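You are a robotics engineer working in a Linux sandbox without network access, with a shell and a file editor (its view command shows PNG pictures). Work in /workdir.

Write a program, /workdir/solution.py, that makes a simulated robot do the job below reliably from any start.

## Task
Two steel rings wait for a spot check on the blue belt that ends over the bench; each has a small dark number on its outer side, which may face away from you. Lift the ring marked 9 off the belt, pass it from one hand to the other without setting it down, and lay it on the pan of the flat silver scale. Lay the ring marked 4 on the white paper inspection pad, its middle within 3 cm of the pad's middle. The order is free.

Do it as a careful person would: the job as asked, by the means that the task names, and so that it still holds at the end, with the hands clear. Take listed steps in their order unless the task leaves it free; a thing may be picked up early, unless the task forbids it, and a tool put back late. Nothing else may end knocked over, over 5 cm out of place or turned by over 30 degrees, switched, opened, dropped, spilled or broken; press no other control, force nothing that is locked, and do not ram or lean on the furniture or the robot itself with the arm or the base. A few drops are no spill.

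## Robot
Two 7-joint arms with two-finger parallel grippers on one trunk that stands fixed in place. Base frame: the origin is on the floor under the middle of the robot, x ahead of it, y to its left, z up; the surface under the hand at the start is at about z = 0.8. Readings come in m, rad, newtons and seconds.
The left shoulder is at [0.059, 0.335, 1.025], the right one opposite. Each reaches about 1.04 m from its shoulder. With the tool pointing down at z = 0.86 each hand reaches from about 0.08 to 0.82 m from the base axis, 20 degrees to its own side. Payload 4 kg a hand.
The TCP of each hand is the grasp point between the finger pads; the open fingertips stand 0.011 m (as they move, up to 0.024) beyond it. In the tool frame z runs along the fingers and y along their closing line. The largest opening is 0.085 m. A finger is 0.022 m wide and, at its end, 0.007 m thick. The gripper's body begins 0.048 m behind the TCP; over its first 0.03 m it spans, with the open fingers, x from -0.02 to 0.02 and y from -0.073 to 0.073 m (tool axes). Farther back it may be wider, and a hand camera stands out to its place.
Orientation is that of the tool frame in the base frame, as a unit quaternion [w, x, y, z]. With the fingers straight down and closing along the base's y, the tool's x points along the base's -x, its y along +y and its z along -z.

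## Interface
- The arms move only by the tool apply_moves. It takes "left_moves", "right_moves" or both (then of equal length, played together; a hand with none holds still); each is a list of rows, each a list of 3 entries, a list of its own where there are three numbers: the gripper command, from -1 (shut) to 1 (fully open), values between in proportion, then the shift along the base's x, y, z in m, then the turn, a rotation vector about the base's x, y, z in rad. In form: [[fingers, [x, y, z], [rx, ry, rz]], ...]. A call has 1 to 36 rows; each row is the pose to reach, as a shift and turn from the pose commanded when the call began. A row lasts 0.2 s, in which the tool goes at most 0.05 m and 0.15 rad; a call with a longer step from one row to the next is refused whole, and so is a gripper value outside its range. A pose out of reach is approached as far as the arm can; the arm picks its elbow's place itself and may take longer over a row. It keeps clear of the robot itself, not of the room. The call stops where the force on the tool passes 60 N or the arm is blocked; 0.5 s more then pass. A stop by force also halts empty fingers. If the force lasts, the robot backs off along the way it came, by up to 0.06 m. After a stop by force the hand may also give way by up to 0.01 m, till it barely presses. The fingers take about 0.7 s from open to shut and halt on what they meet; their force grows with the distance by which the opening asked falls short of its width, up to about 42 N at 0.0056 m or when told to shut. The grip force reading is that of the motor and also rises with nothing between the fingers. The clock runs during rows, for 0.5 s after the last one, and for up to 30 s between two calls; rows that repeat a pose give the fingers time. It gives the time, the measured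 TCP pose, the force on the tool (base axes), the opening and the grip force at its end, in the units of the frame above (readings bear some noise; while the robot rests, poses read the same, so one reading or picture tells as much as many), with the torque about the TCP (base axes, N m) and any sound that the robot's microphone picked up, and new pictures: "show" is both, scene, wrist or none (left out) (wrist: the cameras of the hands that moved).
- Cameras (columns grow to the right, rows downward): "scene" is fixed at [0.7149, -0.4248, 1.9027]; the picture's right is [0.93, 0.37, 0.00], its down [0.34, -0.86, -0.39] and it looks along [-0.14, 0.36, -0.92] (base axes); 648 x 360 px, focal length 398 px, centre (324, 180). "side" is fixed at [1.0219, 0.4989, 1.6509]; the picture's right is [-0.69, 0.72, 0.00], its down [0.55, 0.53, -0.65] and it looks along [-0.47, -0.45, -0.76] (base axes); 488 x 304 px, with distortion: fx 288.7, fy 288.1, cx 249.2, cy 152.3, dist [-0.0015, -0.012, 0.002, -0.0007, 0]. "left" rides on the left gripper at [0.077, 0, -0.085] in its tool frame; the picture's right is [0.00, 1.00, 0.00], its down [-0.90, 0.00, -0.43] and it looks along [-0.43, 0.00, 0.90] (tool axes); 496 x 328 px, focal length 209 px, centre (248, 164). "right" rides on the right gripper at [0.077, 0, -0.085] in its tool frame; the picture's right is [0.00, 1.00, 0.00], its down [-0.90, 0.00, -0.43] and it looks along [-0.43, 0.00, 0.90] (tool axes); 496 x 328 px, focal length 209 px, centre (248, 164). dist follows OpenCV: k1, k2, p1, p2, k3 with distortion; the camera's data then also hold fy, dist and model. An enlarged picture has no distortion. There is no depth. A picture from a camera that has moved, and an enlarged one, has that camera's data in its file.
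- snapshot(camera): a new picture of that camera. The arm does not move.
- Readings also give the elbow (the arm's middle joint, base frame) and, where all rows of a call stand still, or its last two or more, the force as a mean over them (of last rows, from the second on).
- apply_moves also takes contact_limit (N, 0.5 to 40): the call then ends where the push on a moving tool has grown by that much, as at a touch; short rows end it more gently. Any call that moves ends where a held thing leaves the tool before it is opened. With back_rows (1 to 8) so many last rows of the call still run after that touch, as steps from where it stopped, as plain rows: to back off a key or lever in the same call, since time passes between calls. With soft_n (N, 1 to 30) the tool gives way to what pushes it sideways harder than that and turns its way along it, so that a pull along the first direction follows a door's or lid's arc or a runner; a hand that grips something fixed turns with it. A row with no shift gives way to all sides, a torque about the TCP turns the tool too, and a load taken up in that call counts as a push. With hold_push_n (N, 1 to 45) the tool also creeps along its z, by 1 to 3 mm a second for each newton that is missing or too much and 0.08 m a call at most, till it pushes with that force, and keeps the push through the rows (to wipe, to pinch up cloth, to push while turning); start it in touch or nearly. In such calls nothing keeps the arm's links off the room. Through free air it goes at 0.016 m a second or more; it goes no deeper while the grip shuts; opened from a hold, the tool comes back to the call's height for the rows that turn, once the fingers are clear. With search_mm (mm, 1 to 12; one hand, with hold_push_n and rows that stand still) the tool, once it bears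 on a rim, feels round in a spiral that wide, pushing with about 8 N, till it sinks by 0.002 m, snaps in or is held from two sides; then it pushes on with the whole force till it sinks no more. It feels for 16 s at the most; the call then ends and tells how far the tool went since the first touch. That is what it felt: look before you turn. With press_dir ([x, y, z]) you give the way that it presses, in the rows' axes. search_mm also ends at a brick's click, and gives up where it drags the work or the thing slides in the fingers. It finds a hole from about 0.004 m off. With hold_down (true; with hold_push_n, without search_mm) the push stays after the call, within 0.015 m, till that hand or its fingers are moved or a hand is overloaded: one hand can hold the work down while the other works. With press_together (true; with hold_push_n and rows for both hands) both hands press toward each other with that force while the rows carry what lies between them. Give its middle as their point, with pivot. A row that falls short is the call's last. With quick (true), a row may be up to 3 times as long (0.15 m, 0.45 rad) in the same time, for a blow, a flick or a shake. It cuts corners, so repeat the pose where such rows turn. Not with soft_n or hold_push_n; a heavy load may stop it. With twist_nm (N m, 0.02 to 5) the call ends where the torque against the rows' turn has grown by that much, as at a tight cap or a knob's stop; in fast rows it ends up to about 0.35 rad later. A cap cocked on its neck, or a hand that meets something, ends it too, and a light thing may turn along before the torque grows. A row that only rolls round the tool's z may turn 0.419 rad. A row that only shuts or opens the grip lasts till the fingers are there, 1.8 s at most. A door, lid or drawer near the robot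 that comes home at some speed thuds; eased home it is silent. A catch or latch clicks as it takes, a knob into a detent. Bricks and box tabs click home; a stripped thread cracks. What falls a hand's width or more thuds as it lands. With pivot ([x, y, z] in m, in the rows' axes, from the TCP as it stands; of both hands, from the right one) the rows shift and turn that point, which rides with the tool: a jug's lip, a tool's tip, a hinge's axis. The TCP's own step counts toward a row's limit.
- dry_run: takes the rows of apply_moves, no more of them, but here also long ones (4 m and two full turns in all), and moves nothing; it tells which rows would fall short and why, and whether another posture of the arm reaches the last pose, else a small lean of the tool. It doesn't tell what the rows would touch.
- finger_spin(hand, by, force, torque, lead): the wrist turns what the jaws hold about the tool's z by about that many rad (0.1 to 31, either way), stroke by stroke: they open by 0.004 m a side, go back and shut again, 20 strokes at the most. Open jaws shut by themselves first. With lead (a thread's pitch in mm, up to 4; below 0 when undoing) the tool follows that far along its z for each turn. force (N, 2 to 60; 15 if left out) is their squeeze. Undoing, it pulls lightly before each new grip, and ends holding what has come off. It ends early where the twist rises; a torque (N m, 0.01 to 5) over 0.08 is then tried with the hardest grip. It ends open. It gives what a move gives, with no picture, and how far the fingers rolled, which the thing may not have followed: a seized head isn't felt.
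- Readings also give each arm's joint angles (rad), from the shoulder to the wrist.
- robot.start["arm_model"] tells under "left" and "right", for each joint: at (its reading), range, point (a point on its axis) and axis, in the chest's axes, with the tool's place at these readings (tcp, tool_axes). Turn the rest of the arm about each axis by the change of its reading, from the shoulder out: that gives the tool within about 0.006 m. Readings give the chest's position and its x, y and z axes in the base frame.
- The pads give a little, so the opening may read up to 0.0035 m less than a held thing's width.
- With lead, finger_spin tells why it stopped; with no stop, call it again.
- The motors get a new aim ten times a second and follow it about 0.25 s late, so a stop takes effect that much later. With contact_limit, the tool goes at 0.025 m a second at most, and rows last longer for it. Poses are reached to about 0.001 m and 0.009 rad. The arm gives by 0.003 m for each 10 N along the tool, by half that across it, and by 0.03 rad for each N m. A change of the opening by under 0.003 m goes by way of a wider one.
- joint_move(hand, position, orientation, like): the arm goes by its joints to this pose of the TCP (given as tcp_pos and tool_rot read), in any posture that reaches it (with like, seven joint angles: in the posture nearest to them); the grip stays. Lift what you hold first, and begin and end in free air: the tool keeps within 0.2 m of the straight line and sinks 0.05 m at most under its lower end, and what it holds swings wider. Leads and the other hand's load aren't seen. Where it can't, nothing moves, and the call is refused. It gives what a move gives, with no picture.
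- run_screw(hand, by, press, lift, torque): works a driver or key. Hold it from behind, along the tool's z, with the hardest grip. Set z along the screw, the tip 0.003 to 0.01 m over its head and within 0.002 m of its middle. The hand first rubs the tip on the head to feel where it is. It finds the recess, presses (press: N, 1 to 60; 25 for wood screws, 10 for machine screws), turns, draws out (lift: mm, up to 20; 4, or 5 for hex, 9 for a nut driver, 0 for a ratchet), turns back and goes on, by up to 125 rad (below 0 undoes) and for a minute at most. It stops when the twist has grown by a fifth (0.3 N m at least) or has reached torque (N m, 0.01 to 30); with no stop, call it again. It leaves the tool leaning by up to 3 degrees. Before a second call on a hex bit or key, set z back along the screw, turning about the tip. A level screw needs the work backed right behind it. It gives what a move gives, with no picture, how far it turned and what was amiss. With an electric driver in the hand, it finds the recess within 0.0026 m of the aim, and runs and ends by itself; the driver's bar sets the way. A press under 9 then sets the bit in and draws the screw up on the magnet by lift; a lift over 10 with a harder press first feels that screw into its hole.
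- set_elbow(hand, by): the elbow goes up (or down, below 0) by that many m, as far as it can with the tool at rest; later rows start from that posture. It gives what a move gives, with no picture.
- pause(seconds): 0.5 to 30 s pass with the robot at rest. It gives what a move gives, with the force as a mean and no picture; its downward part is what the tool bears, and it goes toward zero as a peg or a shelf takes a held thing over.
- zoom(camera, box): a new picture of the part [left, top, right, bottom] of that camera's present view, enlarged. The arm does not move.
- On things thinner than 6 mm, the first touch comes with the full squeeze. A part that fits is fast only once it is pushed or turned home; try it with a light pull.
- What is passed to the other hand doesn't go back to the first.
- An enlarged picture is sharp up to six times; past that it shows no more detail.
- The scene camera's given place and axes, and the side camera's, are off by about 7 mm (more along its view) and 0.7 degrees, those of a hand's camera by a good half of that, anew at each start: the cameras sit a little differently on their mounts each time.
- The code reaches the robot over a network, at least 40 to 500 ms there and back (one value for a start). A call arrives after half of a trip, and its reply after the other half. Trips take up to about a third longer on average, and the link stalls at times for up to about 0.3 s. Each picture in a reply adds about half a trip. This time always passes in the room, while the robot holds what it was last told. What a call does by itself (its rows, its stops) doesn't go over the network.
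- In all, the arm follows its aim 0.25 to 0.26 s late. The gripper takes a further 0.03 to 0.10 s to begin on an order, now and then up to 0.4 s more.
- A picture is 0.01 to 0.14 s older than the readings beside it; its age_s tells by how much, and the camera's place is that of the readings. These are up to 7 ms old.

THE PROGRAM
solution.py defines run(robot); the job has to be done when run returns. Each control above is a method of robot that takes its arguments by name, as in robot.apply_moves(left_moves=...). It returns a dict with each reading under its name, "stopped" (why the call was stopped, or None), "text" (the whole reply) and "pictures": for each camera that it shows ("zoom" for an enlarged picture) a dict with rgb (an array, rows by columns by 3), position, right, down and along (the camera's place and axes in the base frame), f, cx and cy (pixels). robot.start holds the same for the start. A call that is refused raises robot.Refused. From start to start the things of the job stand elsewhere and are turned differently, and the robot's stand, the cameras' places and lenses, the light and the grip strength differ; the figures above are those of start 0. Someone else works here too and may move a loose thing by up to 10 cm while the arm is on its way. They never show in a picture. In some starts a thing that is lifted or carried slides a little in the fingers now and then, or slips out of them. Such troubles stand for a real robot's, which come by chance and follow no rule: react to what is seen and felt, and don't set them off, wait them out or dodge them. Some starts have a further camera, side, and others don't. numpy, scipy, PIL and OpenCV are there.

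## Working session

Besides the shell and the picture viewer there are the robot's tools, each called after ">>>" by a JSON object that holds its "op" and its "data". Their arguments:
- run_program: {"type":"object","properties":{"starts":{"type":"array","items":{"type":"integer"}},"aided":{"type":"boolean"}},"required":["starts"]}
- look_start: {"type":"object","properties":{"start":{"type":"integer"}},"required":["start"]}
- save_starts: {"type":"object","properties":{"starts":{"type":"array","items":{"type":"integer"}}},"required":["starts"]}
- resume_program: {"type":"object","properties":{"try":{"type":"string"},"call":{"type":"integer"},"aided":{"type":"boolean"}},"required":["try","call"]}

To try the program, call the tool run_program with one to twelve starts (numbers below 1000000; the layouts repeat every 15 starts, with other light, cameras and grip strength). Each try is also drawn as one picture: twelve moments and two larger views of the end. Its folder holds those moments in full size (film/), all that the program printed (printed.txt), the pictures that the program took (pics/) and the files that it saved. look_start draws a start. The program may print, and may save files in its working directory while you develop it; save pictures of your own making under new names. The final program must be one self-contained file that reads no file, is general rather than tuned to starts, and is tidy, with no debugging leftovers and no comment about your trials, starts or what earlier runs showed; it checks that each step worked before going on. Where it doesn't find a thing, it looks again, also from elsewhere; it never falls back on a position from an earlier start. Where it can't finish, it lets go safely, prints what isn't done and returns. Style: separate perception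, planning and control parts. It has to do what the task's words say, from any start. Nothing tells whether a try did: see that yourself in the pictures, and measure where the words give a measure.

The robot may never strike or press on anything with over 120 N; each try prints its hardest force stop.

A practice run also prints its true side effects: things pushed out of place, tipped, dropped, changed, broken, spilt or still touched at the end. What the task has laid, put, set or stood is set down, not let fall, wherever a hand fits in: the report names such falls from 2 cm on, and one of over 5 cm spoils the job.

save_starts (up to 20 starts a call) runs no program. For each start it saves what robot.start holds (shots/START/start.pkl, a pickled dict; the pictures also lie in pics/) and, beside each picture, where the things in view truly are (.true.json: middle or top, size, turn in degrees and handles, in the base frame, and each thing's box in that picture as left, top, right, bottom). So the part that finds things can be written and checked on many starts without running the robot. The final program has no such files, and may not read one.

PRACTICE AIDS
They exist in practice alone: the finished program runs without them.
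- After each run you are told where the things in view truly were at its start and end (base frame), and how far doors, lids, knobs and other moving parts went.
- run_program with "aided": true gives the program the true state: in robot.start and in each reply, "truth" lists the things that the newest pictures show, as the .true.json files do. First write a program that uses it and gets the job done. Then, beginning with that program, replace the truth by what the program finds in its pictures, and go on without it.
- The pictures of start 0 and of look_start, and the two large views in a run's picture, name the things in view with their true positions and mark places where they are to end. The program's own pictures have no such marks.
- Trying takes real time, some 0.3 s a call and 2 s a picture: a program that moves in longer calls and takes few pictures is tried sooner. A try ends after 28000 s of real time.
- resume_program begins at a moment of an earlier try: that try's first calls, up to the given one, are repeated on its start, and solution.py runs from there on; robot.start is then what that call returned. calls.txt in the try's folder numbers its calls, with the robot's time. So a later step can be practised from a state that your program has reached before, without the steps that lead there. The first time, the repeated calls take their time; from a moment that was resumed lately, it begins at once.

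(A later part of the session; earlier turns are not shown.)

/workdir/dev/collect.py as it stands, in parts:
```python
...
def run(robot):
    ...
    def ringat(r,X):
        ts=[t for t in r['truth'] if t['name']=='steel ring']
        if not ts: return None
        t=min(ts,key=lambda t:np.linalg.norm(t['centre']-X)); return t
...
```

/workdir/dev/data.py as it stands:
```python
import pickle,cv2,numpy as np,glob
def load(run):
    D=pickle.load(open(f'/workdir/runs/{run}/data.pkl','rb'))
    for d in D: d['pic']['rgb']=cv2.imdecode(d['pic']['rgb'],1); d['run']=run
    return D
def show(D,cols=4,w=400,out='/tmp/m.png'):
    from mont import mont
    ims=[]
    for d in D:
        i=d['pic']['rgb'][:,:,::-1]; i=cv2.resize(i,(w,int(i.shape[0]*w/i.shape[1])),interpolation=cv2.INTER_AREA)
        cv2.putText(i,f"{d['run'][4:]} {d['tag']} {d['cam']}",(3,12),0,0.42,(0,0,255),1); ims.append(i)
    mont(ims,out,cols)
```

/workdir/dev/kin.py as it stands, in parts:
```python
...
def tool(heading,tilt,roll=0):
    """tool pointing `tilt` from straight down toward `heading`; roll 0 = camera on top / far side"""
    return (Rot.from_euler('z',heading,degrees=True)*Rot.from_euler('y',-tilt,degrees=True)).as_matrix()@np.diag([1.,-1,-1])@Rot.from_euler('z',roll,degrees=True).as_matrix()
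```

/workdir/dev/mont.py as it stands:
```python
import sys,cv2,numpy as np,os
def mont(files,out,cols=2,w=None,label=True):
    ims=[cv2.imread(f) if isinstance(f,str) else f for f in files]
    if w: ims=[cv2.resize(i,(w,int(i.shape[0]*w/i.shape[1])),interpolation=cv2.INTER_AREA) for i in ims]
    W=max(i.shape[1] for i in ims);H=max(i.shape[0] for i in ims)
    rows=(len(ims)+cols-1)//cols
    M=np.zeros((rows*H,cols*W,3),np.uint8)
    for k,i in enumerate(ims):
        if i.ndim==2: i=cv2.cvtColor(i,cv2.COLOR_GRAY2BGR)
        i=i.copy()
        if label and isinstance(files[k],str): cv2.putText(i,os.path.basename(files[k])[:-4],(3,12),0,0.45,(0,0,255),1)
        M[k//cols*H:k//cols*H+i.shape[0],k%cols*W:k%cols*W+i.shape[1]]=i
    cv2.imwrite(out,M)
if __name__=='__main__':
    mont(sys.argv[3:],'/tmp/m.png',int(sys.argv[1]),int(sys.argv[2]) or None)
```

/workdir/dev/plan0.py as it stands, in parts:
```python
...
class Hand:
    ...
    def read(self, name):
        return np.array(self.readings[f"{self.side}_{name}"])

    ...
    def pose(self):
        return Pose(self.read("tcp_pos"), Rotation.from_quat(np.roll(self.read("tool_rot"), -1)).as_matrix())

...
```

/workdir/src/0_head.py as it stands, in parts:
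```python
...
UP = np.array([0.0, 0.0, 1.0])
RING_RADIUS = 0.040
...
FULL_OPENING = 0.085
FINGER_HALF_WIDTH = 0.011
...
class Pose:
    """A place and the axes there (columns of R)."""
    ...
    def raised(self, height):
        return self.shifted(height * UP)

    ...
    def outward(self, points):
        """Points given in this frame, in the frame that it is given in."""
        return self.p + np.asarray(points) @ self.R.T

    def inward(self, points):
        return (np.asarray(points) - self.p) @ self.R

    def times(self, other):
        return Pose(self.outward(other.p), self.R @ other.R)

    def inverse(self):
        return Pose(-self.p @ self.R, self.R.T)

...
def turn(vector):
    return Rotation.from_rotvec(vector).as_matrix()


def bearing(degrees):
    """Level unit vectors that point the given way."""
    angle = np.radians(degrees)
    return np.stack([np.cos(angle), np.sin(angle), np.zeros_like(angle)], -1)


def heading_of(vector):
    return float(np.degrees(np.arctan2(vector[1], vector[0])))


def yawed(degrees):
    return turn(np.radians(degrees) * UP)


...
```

View /tmp/m.png

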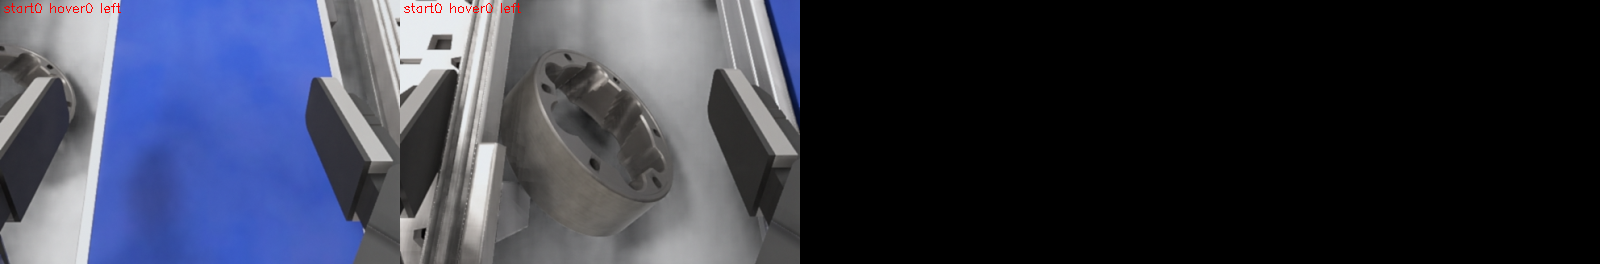

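```bash
cd /workdir
cat > dev/lib.py <<'E'
import sys,os,glob,pickle,time
sys.path.insert(0,'/workdir/dev')
_src=''.join(open(f).read() for f in sorted(glob.glob('/workdir/src/[0-9]*.py')))
open('/tmp/all.py','w').write(_src)
exec(compile(_src,'/tmp/all.py','exec'))
from data import load,show
from mont import mont
np.set_printoptions(suppress=True,linewidth=200,precision=4)
RUNS=[os.path.basename(os.path.dirname(f)) for f in sorted(glob.glob('/workdir/runs/00[67]*/data.pkl'))]
def true_rings(d):
    return [t for t in d['truth'] if t['name']=='steel ring']
def label(i,t):
    i=np.ascontiguousarray(np.clip(i,0,255).astype(np.uint8))
    i=cv2.cvtColor(i,cv2.COLOR_GRAY2BGR) if i.ndim==2 else np.ascontiguousarray(i[:,:,::-1])
    cv2.putText(i,t,(2,11),0,0.4,(0,0,255),1); return i
E
cat > src/1_view.py <<'E'


# ---------------------------------------------------------------- perception

@dataclass(frozen=True)
class View:
    """A picture with the pinhole camera that took it."""
    rgb: np.ndarray
    pose: Pose
    focal: float
    centre: np.ndarray

    @classmethod
    def of(cls, picture, offset=np.zeros(3)):
        """From a reply's picture; the offset, in the camera's axes, corrects its given place."""
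        axes = Rotation.from_matrix(np.column_stack([picture[k] for k in ("right", "down", "along")])).as_matrix()
        return cls(np.asarray(picture["rgb"], np.float32), Pose(picture["position"] + axes @ offset, axes),
                   float(picture["f"]), np.array([picture["cx"], picture["cy"]], float))

    @property
    def size(self):
        return np.array(self.rgb.shape[1::-1])

    def pixels(self, points):
        local = self.pose.inward(points)
        return self.centre + self.focal * local[..., :2] / np.maximum(local[..., 2:], 1e-4)

    def shows(self, points):
        pixels = self.pixels(points)
        return np.all((pixels > 1) & (pixels < self.size - 1), -1)

    def colours(self, points, spacing=0.0):
        """Colours at a two-dimensional array of points that lie that far apart."""
        blur = 0.4 * spacing * self.focal / np.linalg.norm(points.mean((0, 1)) - self.pose.p)
        image = cv2.GaussianBlur(self.rgb, (0, 0), blur) if blur > 0.5 else self.rgb
        where = np.clip(self.pixels(points) - 0.5, -1, self.size).astype(np.float32)
        return cv2.remap(image, where, None, cv2.INTER_LINEAR, borderMode=cv2.BORDER_REPLICATE)

    def on_plane(self, points, plane):
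        """Where the lines of sight through the points meet the x-y plane of a pose."""
        eye, rays = plane.inward(self.pose.p), (points - self.pose.p) @ plane.R
        return (eye - rays * eye[2] / rays[..., 2:])[..., :2]


def plane_grid(frame, reach, spacing):
    """Points on a frame's x-y plane, rows along y and columns along x, within reach of its origin."""
    x, y = (spacing * np.arange(-round(half / spacing), round(half / spacing) + 1)
            for half in np.broadcast_to(reach, 2))
    return frame.outward(np.stack([*np.meshgrid(x, y), np.zeros((len(y), len(x)))], -1))


def level_frame(place, heading=0.0):
    return Pose(np.asarray(place, float), yawed(heading))
E
cd dev; cat > t1.py <<'E'
from lib import *
ims=[]
for r in RUNS[:8]:
    for d in load(r):
        if d['tag'] in('survey0',):
            v=View.of(d['pic']); t=min(true_rings(d),key=lambda t:np.linalg.norm(v.pixels(np.array(t['centre']))-v.size/2))
            F=level_frame(np.array(t['centre'])+0.013*UP,t['yaw'])
            ims.append(label(v.colours(plane_grid(F,0.049,0.00025)),r))
mont(ims,'/tmp/m.png',4)
E
python3 t1.py
```

```text
(no output)
```

View /tmp/m.png

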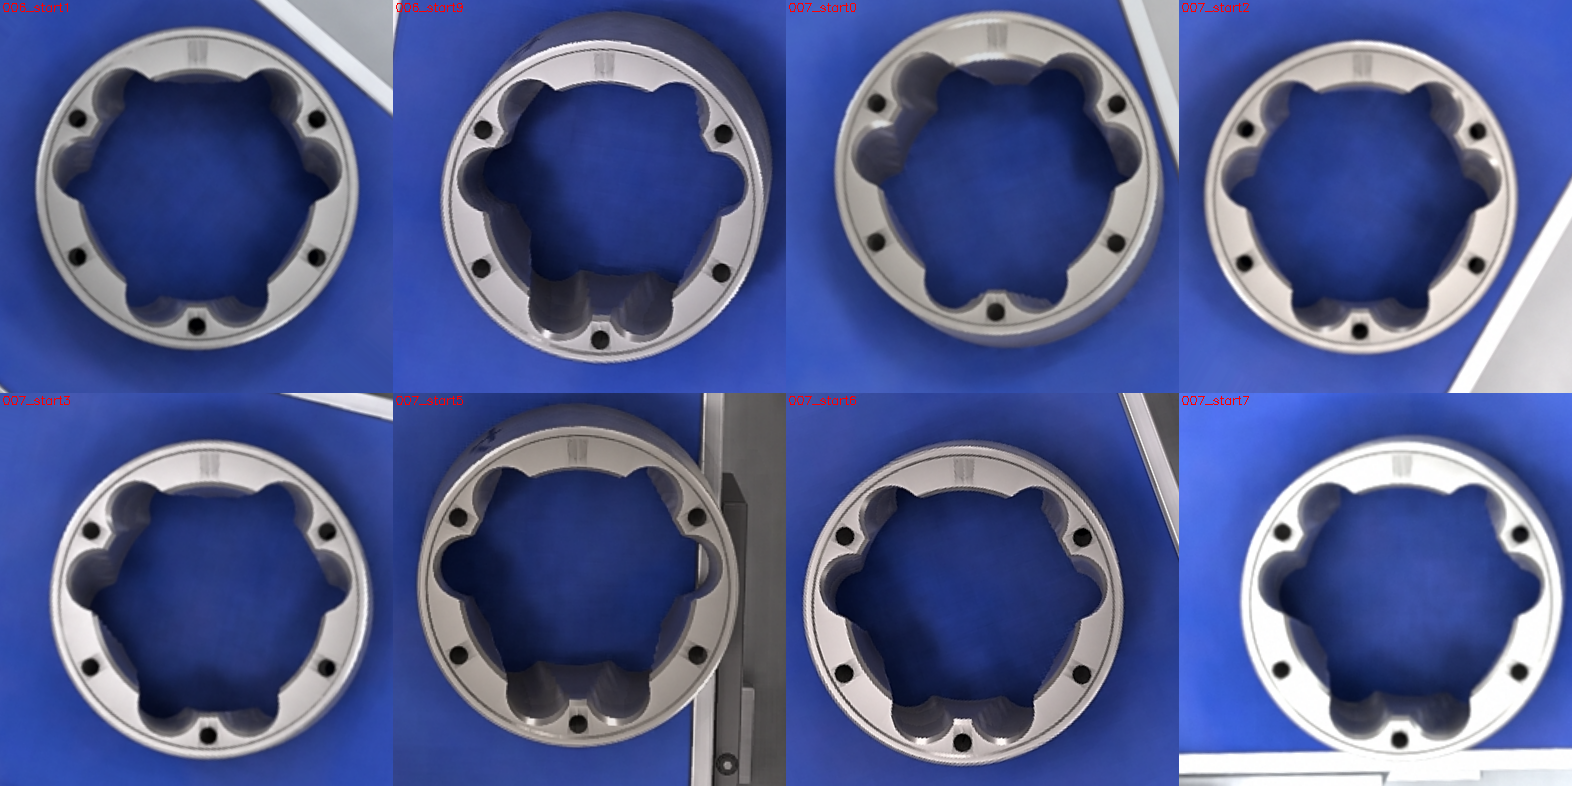

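```bash
cd /workdir/dev; cat > t2.py <<'E'
from lib import *
ims=[]
for r in RUNS[2:8]:
    for d in load(r):
        if d['tag'] in('fingers',):
            v=View.of(d['pic']); T=Pose(*d['tool'][d['cam']]); w=float(d['width'][d['cam']])
            i=cv2.resize(d['pic']['rgb'],None,fx=2,fy=2,interpolation=cv2.INTER_CUBIC)
            for s in(1,-1):
                P=np.array([[0.011,s*0.0425,-0.0265],[0.011,s*0.0425,0.011],[-0.011,s*0.0425,0.011],[-0.011,s*0.0425,-0.0265]])
                cv2.polylines(i,[(v.pixels(T.outward(P))*2*16).astype(np.int32)],True,(255,0,0),1,cv2.LINE_AA,4)
            print(r,d['cam'],w,v.focal,v.size,T.inward(v.pose.p))
            H=i.shape[0]; W=i.shape[1]
            ims.append(label(np.hstack([i[H//4:-H//8,:W//4+30],i[H//4:-H//8,-W//4-50:]]),r+d['cam']))
mont(ims[:6],'/tmp/m.png',3)
E
python3 t2.py | head -3
```

```text
007_start0 right 0.0853 407.5 [496 328] [ 0.0772 -0.0004 -0.0839]
007_start0 left 0.0852 407.5 [496 328] [ 0.0779 -0.0002 -0.0845]
007_start2 right 0.0853 407.6 [496 328] [ 0.076  -0.0002 -0.0848]
```

View /tmp/m.png

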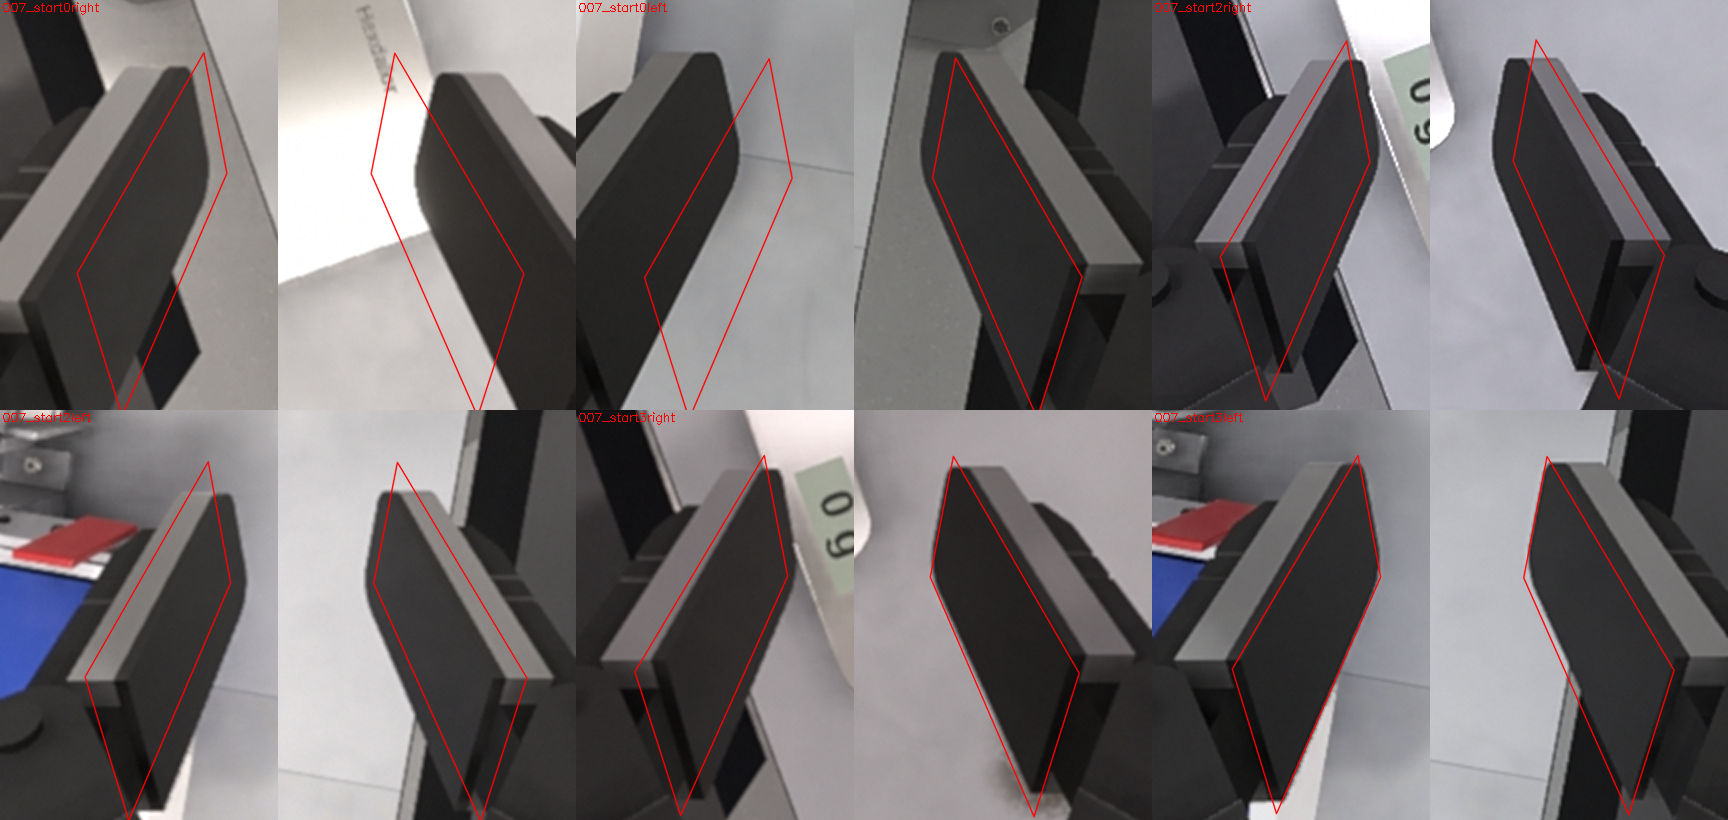

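```bash
cd /workdir; cat > src/2_ring.py <<'E'


def log_grey(rgb):
    return np.log(rgb.mean(-1) + 12.0).astype(np.float32)


def edge_field(image, blur, weak):
    """Gradients as complex numbers: of length near 1 at any clear edge, shorter below the weak slope."""
    smooth = cv2.GaussianBlur(image, (0, 0), blur)
    slope = (cv2.Sobel(smooth, cv2.CV_32F, 1, 0) + 1j * cv2.Sobel(smooth, cv2.CV_32F, 0, 1)) / 8
    return slope / np.hypot(np.abs(slope), weak)


def circle_response(field, radius, width, order):
    """How well the field points away from each pixel at that radius (order 2: for squared fields)."""
    span = np.arange(-int(radius + 2 * width) - 1, int(radius + 2 * width) + 2)
    offsets = span[None, :] + 1j * span[:, None]
    weight = np.exp(-0.5 * ((np.abs(offsets) - radius) / width) ** 2)
    kernel = weight / weight.sum() * np.exp(1j * order * np.angle(offsets))
    return sum(cv2.filter2D(part(field).astype(np.float32), -1, part(kernel).astype(np.float32),
                            borderType=cv2.BORDER_CONSTANT) for part in (np.real, np.imag))


def peaks(scores, apart, count):
    """Rows and columns of the highest local maxima."""
    rows, columns = np.nonzero(scores == ndimage.maximum_filter(scores, apart))
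    return [(rows[k], columns[k]) for k in np.argsort(-scores[rows, columns])[:count]]


def fingertip_edges():
    """Pairs of points just inside and just outside the dark pads of the open fingers (tool frame)."""
    gap, side, tip, step = FULL_OPENING / 2, FINGER_HALF_WIDTH, 0.011, 0.0004
    edges = [((-0.005, gap, tip), (0.007, gap, tip), (0, 0, 3 * step)),
             ((-side, gap, -0.018), (-side, gap, 0.004), (-3 * step, 0, 0)),
             ((side, gap + 0.0014, -0.025), (side, gap + 0.0014, 0.009), (0, step, 0)),
             ((side, gap + 0.0075, -0.025), (side, gap + 0.0075, -0.006), (0, -step, 0))]
    pairs = np.vstack([np.linspace(a, b, 16)[:, None] + np.outer([-1, 1], out) for a, b, out in edges])
    return np.vstack([pairs, pairs * [1, -1, 1]])


def camera_offset(view, tool):
    """The shift of a hand camera that lays the open fingers on their picture, and how well it does."""
    pairs = tool.outward(fingertip_edges()).reshape(-1, 3)
    best = np.zeros(3)
    for reach, spacing, blur in ((0.014, 0.001, 1.5), (0.0015, 0.00025, 0.7)):
        shifts = best + np.array(list(itertools.product(np.arange(-reach, reach + 1e-6, spacing), repeat=3)))
        where = (view.pixels(pairs - (shifts @ view.pose.R.T)[:, None]) - 0.5).astype(np.float32)
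        grey = cv2.remap(cv2.GaussianBlur(log_grey(view.rgb), (0, 0), blur), where, None, cv2.INTER_LINEAR,
                         borderMode=cv2.BORDER_REPLICATE)
        scores = np.tanh((grey[:, 1::2] - grey[:, ::2]) / 0.6).mean(1)
        best = shifts[scores.argmax()]
    return best, float(scores.max())


HOLES = 0.0345 * bearing(np.arange(60.0, 360.0, 60.0))
HOLE_RADIUS = 0.00225


def circle_places(view, plane, reach, count=4):
    """Places on a plane, within reach of its origin, that a ring's outline may surround."""
    spacing = 0.001
    points = plane_grid(plane, np.add(reach, RING_RADIUS + 0.005), spacing)
    field = edge_field(log_grey(view.colours(points, spacing)), 0.7, 0.03) * view.shows(points)
    scores = circle_response(field ** 2, (RING_RADIUS - 0.001) / spacing, 1.5, 2)
    return [points[peak] for peak in peaks(scores, 15, count) if scores[peak] > 0.1]


def hole_scores(view, face):
    """Points on a ring's supposed upper face, and how much each looks like the middle of a hole."""
    spacing = 0.0004
    points = plane_grid(face, RING_RADIUS + 0.006, spacing)
    field = edge_field(log_grey(view.colours(points, spacing)), 0.9, 0.06) * view.shows(points)
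    radius = HOLE_RADIUS / spacing
    return points, 0.6 * circle_response(field, radius, 0.8, 1) + 0.4 * circle_response(field ** 2, radius, 0.8, 2)


def fit_face(view, face, height_doubt, tilt_doubt):
    """The pose of a ring's upper face from its five holes, or None; the doubts weigh the given one."""
    guess, slack = face, 0.004
    for stage in range(3):
        points, scores = hole_scores(view, face)
        spacing, middle = np.linalg.norm(points[0, 1] - points[0, 0]), len(scores) // 2
        cells = lambda holes: tuple(np.round(holes[..., k] / spacing).astype(int) + middle for k in (1, 0))
        spin = np.eye(3)
        if stage == 0:
            spread = cv2.GaussianBlur(ndimage.maximum_filter(scores, int(1.6 * slack / spacing)), (0, 0), 3) ** 2
            spin = max((yawed(a) for a in range(0, 360, 2)), key=lambda R: spread[cells(HOLES @ R.T)].sum())
        found, seen, half = [], [], int(slack / spacing)
        for hole, row, column in zip(HOLES, *cells(HOLES @ spin.T)):
            window = np.s_[row - half:row + half + 1, column - half:column + half + 1]
            weight = np.maximum(scores[window] - 0.8 * scores[window].max(), 0)
            if scores[window].max() > 0.3:
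                found.append(hole)
                seen.append(np.tensordot(weight, points[window], 2) / weight.sum())
        if len(found) < 3:
            return None
        found, seen, base = np.array(found), np.array(seen), Pose(face.p, face.R @ spin)
        pose_at = lambda x: Pose(base.p + x[:3], turn(x[3:]) @ base.R)

        def misfit(x):
            pose = pose_at(x)
            return np.r_[(view.on_plane(seen, pose) - found[:, :2]).ravel() / 0.0002,
                         guess.inward(pose.p)[2] / height_doubt, (pose.R[:, 2] @ guess.R)[:2] / tilt_doubt]

        result = least_squares(misfit, np.zeros(6), loss="soft_l1", x_scale=[0.001] * 3 + [0.03] * 3)
        face, slack = pose_at(result.x), 0.002
    errors = np.linalg.norm(view.on_plane(seen, face) - found[:, :2], axis=1)
    return face, errors, scores[cells(HOLES)]
E
cd dev; cat > t3.py <<'E'
from lib import *
M0=np.array([[0,1,0],[-0.9,0,-0.43],[-0.43,0,0.9]]).T
offs={}
for r in RUNS:
    D=load(r); S=pickle.load(open(f"../shots/{r.split('start')[1]}/start.pkl",'rb'))
    for c in('left','right'):
        T0=Pose(np.array(S[c+'_tcp_pos']),Rotation.from_quat(np.roll(S[c+'_tool_rot'],-1)).as_matrix()); v0=View.of(S['pictures'][c])
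        mount=T0.inverse().times(v0.pose)
        d=[d for d in D if d['tag']=='fingers' and d['cam']==c][0]; v=View.of(d['pic'])
        t=time.time(); o,s=camera_offset(v,v.pose.times(mount.inverse())); t=time.time()-t
        o0,s0=camera_offset(v0,T0)
        offs[r,c]=o
        print(r,c,(o*1000).round(1),round(s,2),'| start',(o0*1000).round(1),round(s0,2),round(t,2),mount.p,Rotation.from_matrix(mount.R).as_rotvec())
pickle.dump(offs,open('offs.pkl','wb'))
E
python3 t3.py
```

```text
006_start1 left [-2.  -0.3  4.5] 0.38 | start [-2.  -1.   5.2] 0.66 0.65 [ 0.0767  0.0011 -0.0848] [-0.3509 -0.3502  1.5443]
006_start1 right [0.2 0.2 5.7] 0.36 | start [ 0.5 -0.5  6.2] 0.61 0.29 [ 0.0768 -0.0005 -0.0839] [-0.3507 -0.3497  1.5441]
006_start9 left [-5.   1.5  7.7] 0.34 | start [-5.   1.2  7.7] 0.66 0.28 [ 0.0773  0.0013 -0.0846] [-0.3469 -0.3508  1.5432]
006_start9 right [-1.   3.7 -4.5] 0.53 | start [-1.   3.  -4.3] 0.66 0.37 [ 0.0764 -0.0005 -0.0841] [-0.3471 -0.3498  1.5434]
007_start0 left [5.  2.5 5.7] 0.62 | start [5.  2.2 6.5] 0.65 0.27 [ 0.0766 -0.0009 -0.0845] [-0.3486 -0.348   1.5428]
007_start0 right [-2.8  1.  10.5] 0.55 | start [-2.8  0.5 11. ] 0.68 0.27 [ 0.0769  0.0007 -0.0842] [-0.3486 -0.3478  1.543 ]
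007_start2 left [-2.3 -4.5 -8. ] 0.7 | start [-2.3 -4.5 -7.8] 0.55 0.28 [ 0.0758  0.0005 -0.0849] [-0.3485 -0.3487  1.5425]
007_start2 right [ 1.  -1.3 -9.3] 0.66 | start [ 1.  -1.5 -8.8] 0.54 0.29 [ 0.0771 -0.0002 -0.0843] [-0.347  -0.3487  1.5424]
007_start3 left [-1.8  1.2 -0.8] 0.63 | start [-1.8  1.  -0. ] 0.6 0.29 [ 0.0768  0.0011 -0.0848] [-0.3493 -0.3497  1.5421]
007_start3 right [-0.  -0.  -3.5] 0.67 | start [-0.  -0.  -3.3] 0.61 0.28 [ 0.0768 -0.0005 -0.0841] [-0.349  -0.3492  1.5428]
007_start5 left [ 7.2 -1.5  4.5] 0.62 | start [ 7.2 -2.3  4.5] 0.67 0.28 [ 0.0759 -0.001  -0.0847] [-0.3504 -0.3492  1.543 ]
007_start5 right [ 1.   0.5 -3.8] 0.62 | start [ 1.   0.2 -3. ] 0.6 0.26 [ 0.0774  0.0004 -0.0843] [-0.3487 -0.3484  1.5424]
007_start6 left [1.5 1.7 1.7] 0.62 | start [1.5 1.  1.5] 0.64 0.28 [ 0.0768  0.0015 -0.085 ] [-0.3504 -0.3482  1.5419]
007_start6 right [3.7 3.7 7. ] 0.54 | start [3.5 3.5 6.7] 0.64 0.35 [ 0.0768 -0.001  -0.0842] [-0.3501 -0.3478  1.5423]
007_start7 left [-1.   2.2  1. ] 0.64 | start [-1.   2.2  1.5] 0.64 0.27 [ 0.0756  0.0006 -0.0845] [-0.35   -0.3483  1.5425]
007_start7 right [ 3.5  2.  -2.8] 0.54 | start [ 3.5  2.5 -2.8] 0.54 0.28 [ 0.0772 -0.0007 -0.084 ] [-0.3499 -0.3479  1.5429]
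```

```bash
cd /workdir/dev; cat > t4.py <<'E'
from lib import *
offs=pickle.load(open('offs.pkl','rb'))
rng=np.random.default_rng(0)
from collections import defaultdict
res=defaultdict(list); bad=[]
for r in RUNS:
    D=load(r)
    for d in D:
        tag=d['tag'].rstrip('01').rstrip('_'); tag='view' if tag.startswith('view') else tag
        if tag in('fingers','scale','pad','survey','end','lost','scaleheld','padheld','padlow','hoverfull','scaledone','paddone') and d['tag'] not in('survey0','survey1'): continue
        v=View.of(d['pic'],offs.get((r,d['cam']),np.zeros(3)))
        ts=[t for t in true_rings(d) if t['centre'][1]<0.5 and t['centre'][0]<1.1]
        if not ts: continue
        t=min(ts,key=lambda t:np.linalg.norm(v.pixels(np.array(t['centre']))-v.size/2))
        C=np.array(t['centre'])+0.013*UP
        if t['tilt']>5 or not v.shows(C): continue
        g=level_frame(C+rng.uniform(-1,1,3)*[0.015,0.015,0.002])
        t0=time.time(); out=None
        fixed=d['cam'] in('scene','side')
        for k,p in enumerate(circle_places(v,g,0.03,3)):
            o=fit_face(v,level_frame(p),0.01 if fixed else 0.004,0.1 if tag in('held','rheld','take','inhand') else 0.02)
            if o and (o[1]<0.0008).sum()>=4: out=o;break
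        t0=time.time()-t0
        key=tag+' '+('fix' if fixed else d['cam'])
        if out is None: bad.append(d); res[key].append(None); continue
        f,e,sc=out
        res[key].append(np.r_[(f.p-C)*1000,np.degrees(np.arccos(f.R[2,2])),(heading_of(f.R[:,0])-t['yaw']+90+180)%360-180,np.sort(e)[3]*1000,np.sort(sc)[1],k,t0,(Pose(*d['tool'][d['cam']]).inward(View.of(d['pic']).pose.p)-[0.077,0,-0.085])*1000 if not fixed else np.zeros(3)])
for k,v in res.items():
    a=np.array([x for x in v if x is not None])
    print(k,len(a),'/',len(v))
    if len(a): print('  mean',a.mean(0).round(2),'\n  std ',a.std(0).round(2),'\n  max ',np.abs(a).max(0).round(2))
if bad: show(bad[:20],5,320)
E
python3 t4.py
```

```text
fixed fix 32 / 32
  mean [ -7.45   1.24 -12.07   0.37   0.21   0.04   0.96   0.     0.06   0.     0.     0.  ] 
  std  [8.65 7.4  7.27 0.25 0.41 0.02 0.01 0.   0.   0.   0.   0.  ] 
  max  [27.14 19.78 28.15  0.89  1.15  0.08  0.98  0.    0.07  0.    0.    0.  ]
survey left 16 / 16
  mean [ 2.66  1.85 -4.94  0.29  0.26  0.05  0.96  0.    0.06  0.19 -0.51  0.12] 
  std  [1.59 2.89 1.1  0.13 0.28 0.01 0.   0.   0.   0.48 1.06 0.4 ] 
  max  [6.68 4.98 6.86 0.5  0.91 0.06 0.97 0.   0.06 1.12 1.5  0.78]
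view left 26 / 27
  mean [ 1.26  0.81 -1.93  0.37  0.24  0.04  0.95  0.    0.06  0.38 -0.38  0.27] 
  std  [1.82 2.71 1.23 0.11 0.33 0.01 0.01 0.   0.   0.72 0.84 0.62] 
  max  [5.17 4.68 4.06 0.54 0.9  0.08 0.97 0.   0.06 1.42 1.65 1.34]
hover left 14 / 14
  mean [ 1.53  1.39 -2.19  0.39  0.22  0.07  0.95  0.    0.06  0.47 -0.84  0.5 ] 
  std  [1.07 1.45 0.68 0.24 0.35 0.06 0.01 0.   0.   0.47 0.76 0.47] 
  max  [3.02 3.23 3.14 1.03 0.82 0.27 0.96 0.   0.06 1.27 1.62 1.16]
held left 32 / 33
  mean [ 1.34  0.56 -1.41  0.93  0.15  0.09  0.94  0.    0.06 -0.08 -0.66 -0.01] 
  std  [0.87 1.63 0.86 0.67 0.33 0.08 0.02 0.   0.   0.57 0.66 0.74] 
  max  [2.55 3.81 2.62 3.16 1.27 0.39 0.97 0.   0.06 1.05 1.86 1.19]
take right 6 / 7
  mean [ 0.04 -0.49 -1.15  2.82  9.8   0.25  0.61  0.    0.06 -0.83  0.2   0.51] 
  std  [  0.68   0.9    1.63   1.45 111.88   0.14   0.21   0.     0.     0.46   0.5    0.2 ] 
  max  [  1.38   1.44   3.03   4.96 179.51   0.44   0.95   0.     0.06   1.31   0.81   0.82]
inhand right 6 / 6
  mean [-0.14  1.33 -2.39  0.45  0.3   0.07  0.92  0.    0.06 -0.77 -0.16  0.22] 
  std  [0.82 0.79 0.84 0.22 0.43 0.03 0.01 0.   0.   0.27 0.39 0.35] 
  max  [1.59 2.25 3.46 0.79 0.95 0.12 0.93 0.   0.06 1.17 0.58 0.86]
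rheld right 8 / 11
  mean [-0.49 -1.22 -1.7   1.75 45.19  0.26  0.56  0.    0.06 -0.93  0.1   0.4 ] 
  std  [ 0.46  0.63  0.97  1.5  49.79  0.17  0.23  0.    0.    0.17  0.42  0.12] 
  max  [  1.23   2.58   2.99   5.43 120.5    0.63   0.95   0.     0.06   1.2    0.73   0.6 ]
laid right 6 / 6
  mean [-0.57 -0.34 -3.86  0.27  0.08  0.04  0.95  0.    0.06 -1.12  0.2   0.46] 
  std  [0.77 0.93 0.44 0.1  0.43 0.01 0.01 0.   0.   0.55 0.57 0.19] 
  max  [1.73 1.59 4.43 0.38 0.59 0.06 0.96 0.   0.06 1.92 0.77 0.74]
laid left 6 / 6
  mean [ 1.14 -0.66 -2.98  0.34  0.19  0.03  0.95  0.    0.06 -0.26 -0.75 -0.37] 
  std  [1.38 1.07 0.75 0.11 0.28 0.01 0.   0.   0.   0.47 0.49 0.53] 
  max  [3.14 2.15 3.92 0.49 0.55 0.05 0.96 0.   0.06 0.76 1.3  0.78]
laid fix 12 / 12
  mean [-11.58  -6.48 -11.44   0.44   0.25   0.05   0.96   0.     0.06   0.     0.     0.  ] 
  std  [10.14  9.39  6.4   0.28  0.49  0.01  0.01  0.    0.    0.    0.    0.  ] 
  max  [26.76 19.62 20.29  0.97  1.04  0.07  0.97  0.    0.06  0.    0.    0.  ]
```

View /tmp/m.png

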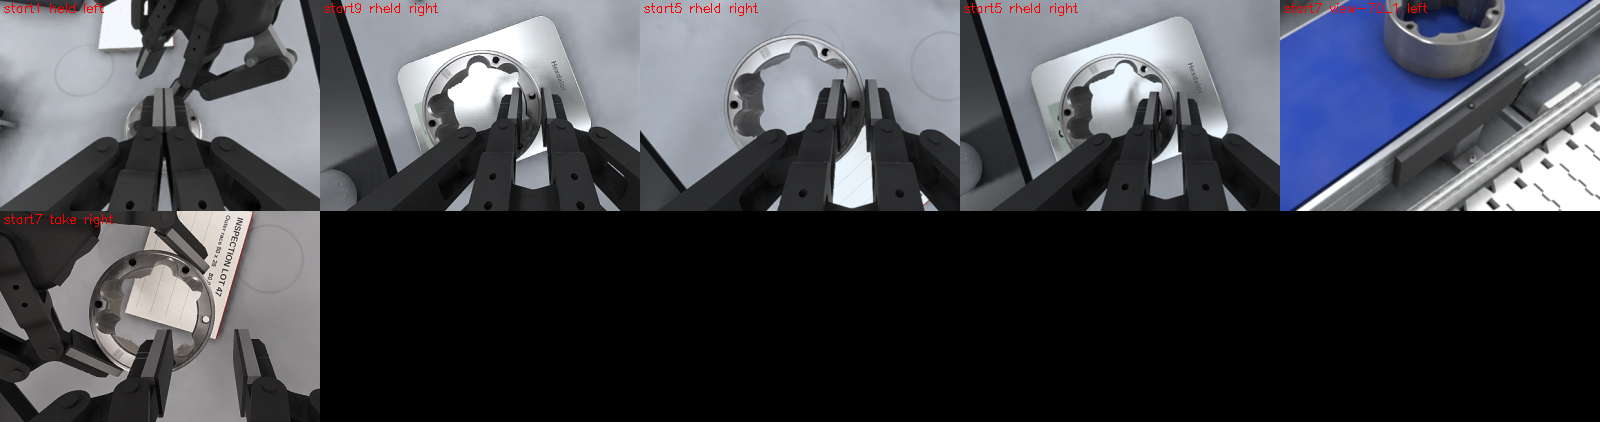

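```bash
cd /workdir; sed -i 's/HOLES = 0.0345/HOLES = 0.034/' src/2_ring.py; cd dev; cat > t5.py <<'E'
from lib import *
offs=pickle.load(open('offs.pkl','rb'))
for r in RUNS[1:]:
    D=load(r); S=pickle.load(open(f"../shots/{r.split('start')[1]}/start.pkl",'rb'))
    c='left'
    T0=Pose(np.array(S[c+'_tcp_pos']),Rotation.from_quat(np.roll(S[c+'_tool_rot'],-1)).as_matrix()); v0=View.of(S['pictures'][c])
    mount=T0.inverse().times(v0.pose); nom=Pose(np.array([0.077,0,-0.085]),mount.R)
    for d in D:
        if d['tag'] not in('held','hover0','hover1'): continue
        v=View.of(d['pic'],offs[r,c]); T=Pose(*d['tool'][c])
        t=min(true_rings(d),key=lambda t:np.linalg.norm(T.p-t['centre'])); C=np.array(t['centre'])
        if t['tilt']>5: continue
        o=fit_face(v,level_frame(C+0.013*UP),0.004,0.1)
        if not o: continue
        m=o[0].raised(-0.013).p
        Tc=View.of(d['pic']).pose.times(nom.inverse()); Tm=View.of(d['pic']).pose.times(mount.inverse())
        Y=yawed(heading_of(T.R[:,2]))
        f=lambda x:(x@Y*1000).round(1)
        print(r[4:],d['tag'],'true-read',f(C-T.p),'true-camnom',f(C-Tc.p),'seen-cam(mount)',f(m-Tm.p),'read-camnom',f(T.p-Tc.p))
E
python3 t5.py | head -48
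```

```text
start9 hover0 true-read [  4.2   0.  -50.7] true-camnom [  4.4  -0.6 -50.6] seen-cam(mount) [  4.   -0.4 -51.5] read-camnom [ 0.2 -0.6  0.1]
start9 held true-read [ 4.3  0.5 -9.8] true-camnom [ 4.5 -0.3 -9.9] seen-cam(mount) [  3.9   0.3 -10. ] read-camnom [ 0.2 -0.8 -0.1]
start9 held true-read [ 3.7 -0.1 -9.2] true-camnom [ 5.   0.7 -9.1] seen-cam(mount) [  4.    0.2 -10.1] read-camnom [1.3 0.8 0.1]
start9 held true-read [ 4.4 -0.4 -9.1] true-camnom [ 5.2  0.4 -9. ] seen-cam(mount) [  4.    0.3 -10.2] read-camnom [0.8 0.8 0.1]
start9 hover1 true-read [  2.    1.3 -49.2] true-camnom [  2.2   0.3 -49. ] seen-cam(mount) [  2.    0.6 -50.1] read-camnom [ 0.2 -1.   0.2]
start9 held true-read [  0.    0.5 -11.3] true-camnom [  0.5  -0.2 -10.9] seen-cam(mount) [  0.8   0.3 -11.5] read-camnom [ 0.5 -0.7  0.4]
start9 held true-read [  0.9  -0.1 -10.8] true-camnom [  1.7   0.8 -10.9] seen-cam(mount) [  0.7   0.3 -11.3] read-camnom [ 0.8  0.8 -0.1]
start2 hover0 true-read [  4.1  -0.2 -47.4] true-camnom [  3.   -1.  -47.3] seen-cam(mount) [  4.4  -0.  -47.2] read-camnom [-1.1 -0.8  0.1]
start2 held true-read [ 2.8 -0.5 -7.6] true-camnom [ 2.  -1.  -7.4] seen-cam(mount) [ 3.5  0.  -8.4] read-camnom [-0.8 -0.5  0.2]
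start2 held true-read [ 2.3 -0.1 -7.5] true-camnom [ 2.8 -1.3 -7.5] seen-cam(mount) [ 3.6  0.  -8.3] read-camnom [ 0.5 -1.1 -0. ]
start2 held true-read [ 2.7 -0.4 -7.5] true-camnom [ 3.1 -1.5 -7.4] seen-cam(mount) [ 3.6  0.1 -8.4] read-camnom [ 0.4 -1.1  0.1]
start2 hover1 true-read [  4.3  -0.  -48.4] true-camnom [  3.1  -0.7 -48.3] seen-cam(mount) [  4.7  -0.4 -49.1] read-camnom [-1.2 -0.7  0.1]
start2 held true-read [ 4.2 -0.3 -8.8] true-camnom [ 2.7 -1.  -9. ] seen-cam(mount) [ 3.9  0.  -9.9] read-camnom [-1.5 -0.7 -0.2]
start2 held true-read [ 3.3  0.4 -9.7] true-camnom [ 3.7 -0.6 -9.6] seen-cam(mount) [ 3.8  0.3 -9. ] read-camnom [ 0.3 -1.   0.1]
start3 hover0 true-read [  1.4  -6.1 -48.7] true-camnom [  1.3  -7.1 -48.7] seen-cam(mount) [  2.6  -6.3 -49.3] read-camnom [-0.1 -1.  -0. ]
start3 hover0 true-read [  4.5   1.8 -48.7] true-camnom [  4.1   0.7 -48.8] seen-cam(mount) [  5.3   1.4 -49.2] read-camnom [-0.4 -1.1 -0.1]
start3 held true-read [ 5.3 -0.5 -9.3] true-camnom [ 4.8 -1.4 -9. ] seen-cam(mount) [ 5.2 -0.2 -9.3] read-camnom [-0.5 -0.9  0.3]
start3 held true-read [ 4.7 -0.1 -9.7] true-camnom [ 5.4 -0.4 -9.4] seen-cam(mount) [ 5.3 -0.2 -9.4] read-camnom [ 0.8 -0.3  0.3]
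start3 held true-read [ 5.1 -0.4 -8.5] true-camnom [ 5.8 -0.7 -8.5] seen-cam(mount) [ 5.3 -0.2 -9.4] read-camnom [ 0.7 -0.3 -0. ]
start3 hover1 true-read [  4.1  -0.7 -48.6] true-camnom [  3.2  -1.4 -49.3] seen-cam(mount) [  4.3  -0.4 -49.7] read-camnom [-0.9 -0.7 -0.7]
start3 held true-read [ 4.2 -0.2 -7.2] true-camnom [ 3.5 -1.4 -7.4] seen-cam(mount) [ 4.3 -0.1 -7.5] read-camnom [-0.7 -1.2 -0.2]
start3 held true-read [  4.    0.1 -11. ] true-camnom [  4.9  -0.4 -11.2] seen-cam(mount) [  3.7  -0.2 -11. ] read-camnom [ 0.9 -0.5 -0.2]
start5 hover0 true-read [  4.2   0.3 -48. ] true-camnom [  2.8   1.2 -48. ] seen-cam(mount) [  4.2   0.6 -49.1] read-camnom [-1.4  0.9  0. ]
start5 held true-read [ 4.4 -0.3 -9. ] true-camnom [ 3.   0.5 -9. ] seen-cam(mount) [  4.5   0.  -10.1] read-camnom [-1.4  0.8 -0. ]
start5 held true-read [ 3.9 -0.1 -8.9] true-camnom [ 2.7 -0.8 -8.7] seen-cam(mount) [  4.6  -0.1 -10.4] read-camnom [-1.2 -0.7  0.2]
start5 held true-read [ 5.1  0.4 -9.8] true-camnom [ 3.7 -0.2 -9.6] seen-cam(mount) [  4.6  -0.2 -10.5] read-camnom [-1.4 -0.6  0.2]
start5 hover1 true-read [  5.8   0.  -48.5] true-camnom [  4.6   0.7 -48.6] seen-cam(mount) [  5.6  -0.4 -49.6] read-camnom [-1.2  0.7 -0.1]
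start5 held true-read [ 4.5 -0.3 -8.2] true-camnom [ 3.5  0.4 -8.2] seen-cam(mount) [ 4.5 -0.  -9.8] read-camnom [-1.   0.7  0. ]
start5 held true-read [ 4.  -0.1 -9.1] true-camnom [ 2.7 -1.1 -9.3] seen-cam(mount) [ 4.5 -0.1 -9.8] read-camnom [-1.3 -0.9 -0.2]
start6 hover0 true-read [  3.6   0.8 -47.6] true-camnom [  2.9  -1.1 -47.4] seen-cam(mount) [  3.3   0.6 -48.4] read-camnom [-0.7 -1.9  0.2]
start6 held true-read [ 4.8 -0.2 -9.3] true-camnom [ 4.3 -1.8 -9.1] seen-cam(mount) [  4.6  -0.2 -10.1] read-camnom [-0.5 -1.6  0.2]
start6 held true-read [ 4.5 -0.3 -9.3] true-camnom [ 5.9 -0.9 -9.4] seen-cam(mount) [  4.6  -0.3 -10.1] read-camnom [ 1.4 -0.6 -0.1]
start6 held true-read [ 5.  -0.3 -9.5] true-camnom [ 6.3 -1.  -9.4] seen-cam(mount) [  4.6  -0.3 -10.1] read-camnom [ 1.3 -0.7  0.1]
start6 hover1 true-read [  3.8   0.6 -47.7] true-camnom [  3.2  -1.2 -48.1] seen-cam(mount) [  3.5   0.5 -49.1] read-camnom [-0.6 -1.8 -0.4]
start6 held true-read [ 5.  -0.4 -9. ] true-camnom [ 4.5 -2.5 -9.3] seen-cam(mount) [  5.3  -5.8 -13.9] read-camnom [-0.5 -2.1 -0.3]
start6 held true-read [ 4.9  0.4 -9.5] true-camnom [ 6.2 -0.4 -9.3] seen-cam(mount) [ 5.  -0.1 -9.7] read-camnom [ 1.3 -0.8  0.2]
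start7 hover0 true-read [  4.3   0.8 -47.9] true-camnom [  2.6  -0.2 -48.3] seen-cam(mount) [  4.8   0.9 -48.7] read-camnom [-1.7 -1.1 -0.4]
start7 held true-read [ 6.1  0.4 -7.1] true-camnom [ 5.  -0.6 -6.9] seen-cam(mount) [ 6.4 -0.1 -7.4] read-camnom [-1.1 -1.   0.2]
start7 held true-read [ 5.8 -0.1 -7.6] true-camnom [ 6.4 -1.5 -7.2] seen-cam(mount) [ 6.3  0.1 -6.9] read-camnom [ 0.6 -1.4  0.4]
start7 held true-read [ 6.  -0.4 -7.4] true-camnom [ 6.4 -1.7 -7.3] seen-cam(mount) [ 6.3  0.1 -7. ] read-camnom [ 0.3 -1.3  0.1]
start7 hover1 true-read [  2.6  -1.3 -47.8] true-camnom [  1.1  -2.4 -48.1] seen-cam(mount) [  3.2  -1.2 -48.3] read-camnom [-1.5 -1.1 -0.3]
start7 held true-read [  4.1  -0.4 -10. ] true-camnom [ 2.8 -1.1 -9.9] seen-cam(mount) [  4.5  -0.1 -10.1] read-camnom [-1.3 -0.7  0.1]
start7 held true-read [ 4.  -0.3 -9.9] true-camnom [  4.4  -1.6 -10. ] seen-cam(mount) [ 4.3 -0.5 -9.1] read-camnom [ 0.3 -1.3 -0.1]
```

```bash
cd /workdir/dev; cat > fits.py <<'E'
from lib import *
offs=pickle.load(open('offs.pkl','rb'))
out=[]
for r in RUNS:
    for d in load(r):
        if not(d['tag'][:4] in('fixe','view','inha') or d['tag'] in('survey0','survey1','hover0','hover1')): continue
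        v=View.of(d['pic'],offs.get((r,d['cam']),np.zeros(3)))
        ts=[t for t in true_rings(d) if t['centre'][1]<0.5 and t['centre'][0]<1.1]
        t=min(ts,key=lambda t:np.linalg.norm(v.pixels(np.array(t['centre']))-v.size/2))
        C=np.array(t['centre'])+0.013*UP
        if t['tilt']>5: continue
        for p in circle_places(v,level_frame(C),0.03,3):
            o=fit_face(v,level_frame(p),0.01,0.02)
            if o and (o[1]<0.0008).sum()>=4:
                f=o[0]; e=f.inward(v.pose.p)
                out.append(dict(run=r,tag=d['tag'],cam=d['cam'],view=(v.rgb.astype(np.uint8),v.pose.p,v.pose.R,v.focal,v.centre),face=(f.p,f.R),az=heading_of(e),el=np.degrees(np.arcsin(e[2]/np.linalg.norm(e))),dist=np.linalg.norm(e),truth=t)); break
pickle.dump(out,open('fits.pkl','wb')); print(len(out))
E
python3 fits.py; cat > t6.py <<'E'
from lib import *
F=pickle.load(open('fits.pkl','rb')); ims=[]
for o in F:
    rgb,p,R,f,c=o['view']; v=View(rgb.astype(np.float32),Pose(p,R),f,c); face=Pose(*o['face'])
    off=(o['az']+39+180)%360-180
    if abs(off)>75 or o['el']>68: continue
    a=-39+np.arange(-30,30.1,0.36); z=-np.arange(0,0.026,0.00025)
    P=face.outward(0.04*bearing(a)[None]+z[:,None,None]*UP)
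    i=v.colours(P); i=i/np.percentile(i,95)*200
    ims.append(label(i,f"{o['run'][9:]} {o['tag'][:7]} {o['cam'][:2]} {off:.0f} e{o['el']:.0f}"))
print(len(ims)); mont(ims,'/tmp/m.png',9)
E
python3 t6.py
```

```text
94
25
```

View /tmp/m.png

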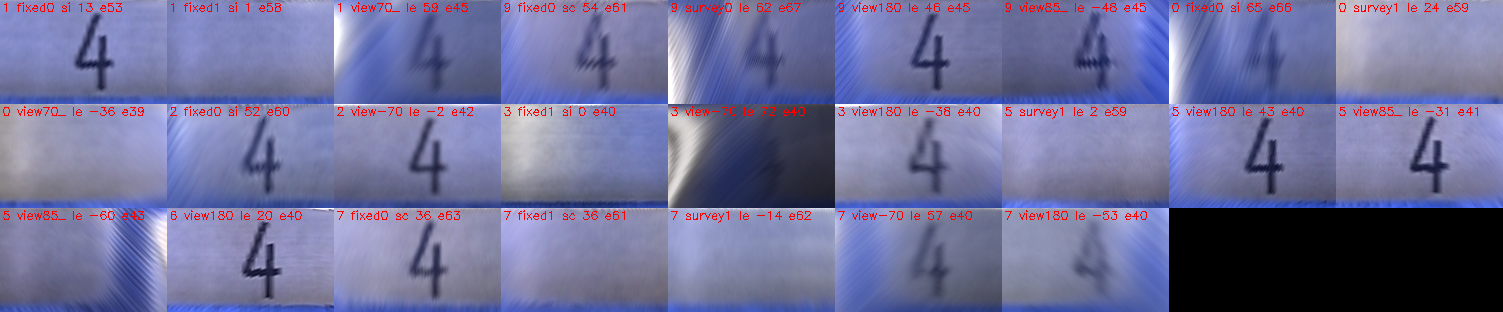

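```bash
cd /workdir/dev; cat > t6.py <<'E'
from lib import *
F=pickle.load(open('fits.pkl','rb')); ims=[]
for o in F:
    rgb,p,R,f,c=o['view']; v=View(rgb.astype(np.float32),Pose(p,R),f,c); face=Pose(*o['face'])
    if o['el']>68 or not o['tag'].endswith('1'): continue
    a=o['az']+np.arange(-70,70.1,0.45); z=-np.arange(0,0.026,0.000314)
    P=face.outward(0.04*bearing(a)[None]+z[:,None,None]*UP)
    i=v.colours(P); i=i/np.percentile(i,90)*190
    ims.append(label(i,f"{o['run'][9:]} {o['tag'][:7]} {o['cam'][:2]} az{o['az']:.0f} e{o['el']:.0f}"))
print(len(ims)); mont(ims,'/tmp/m.png',5)
E
python3 t6.py
```

```text
15
```

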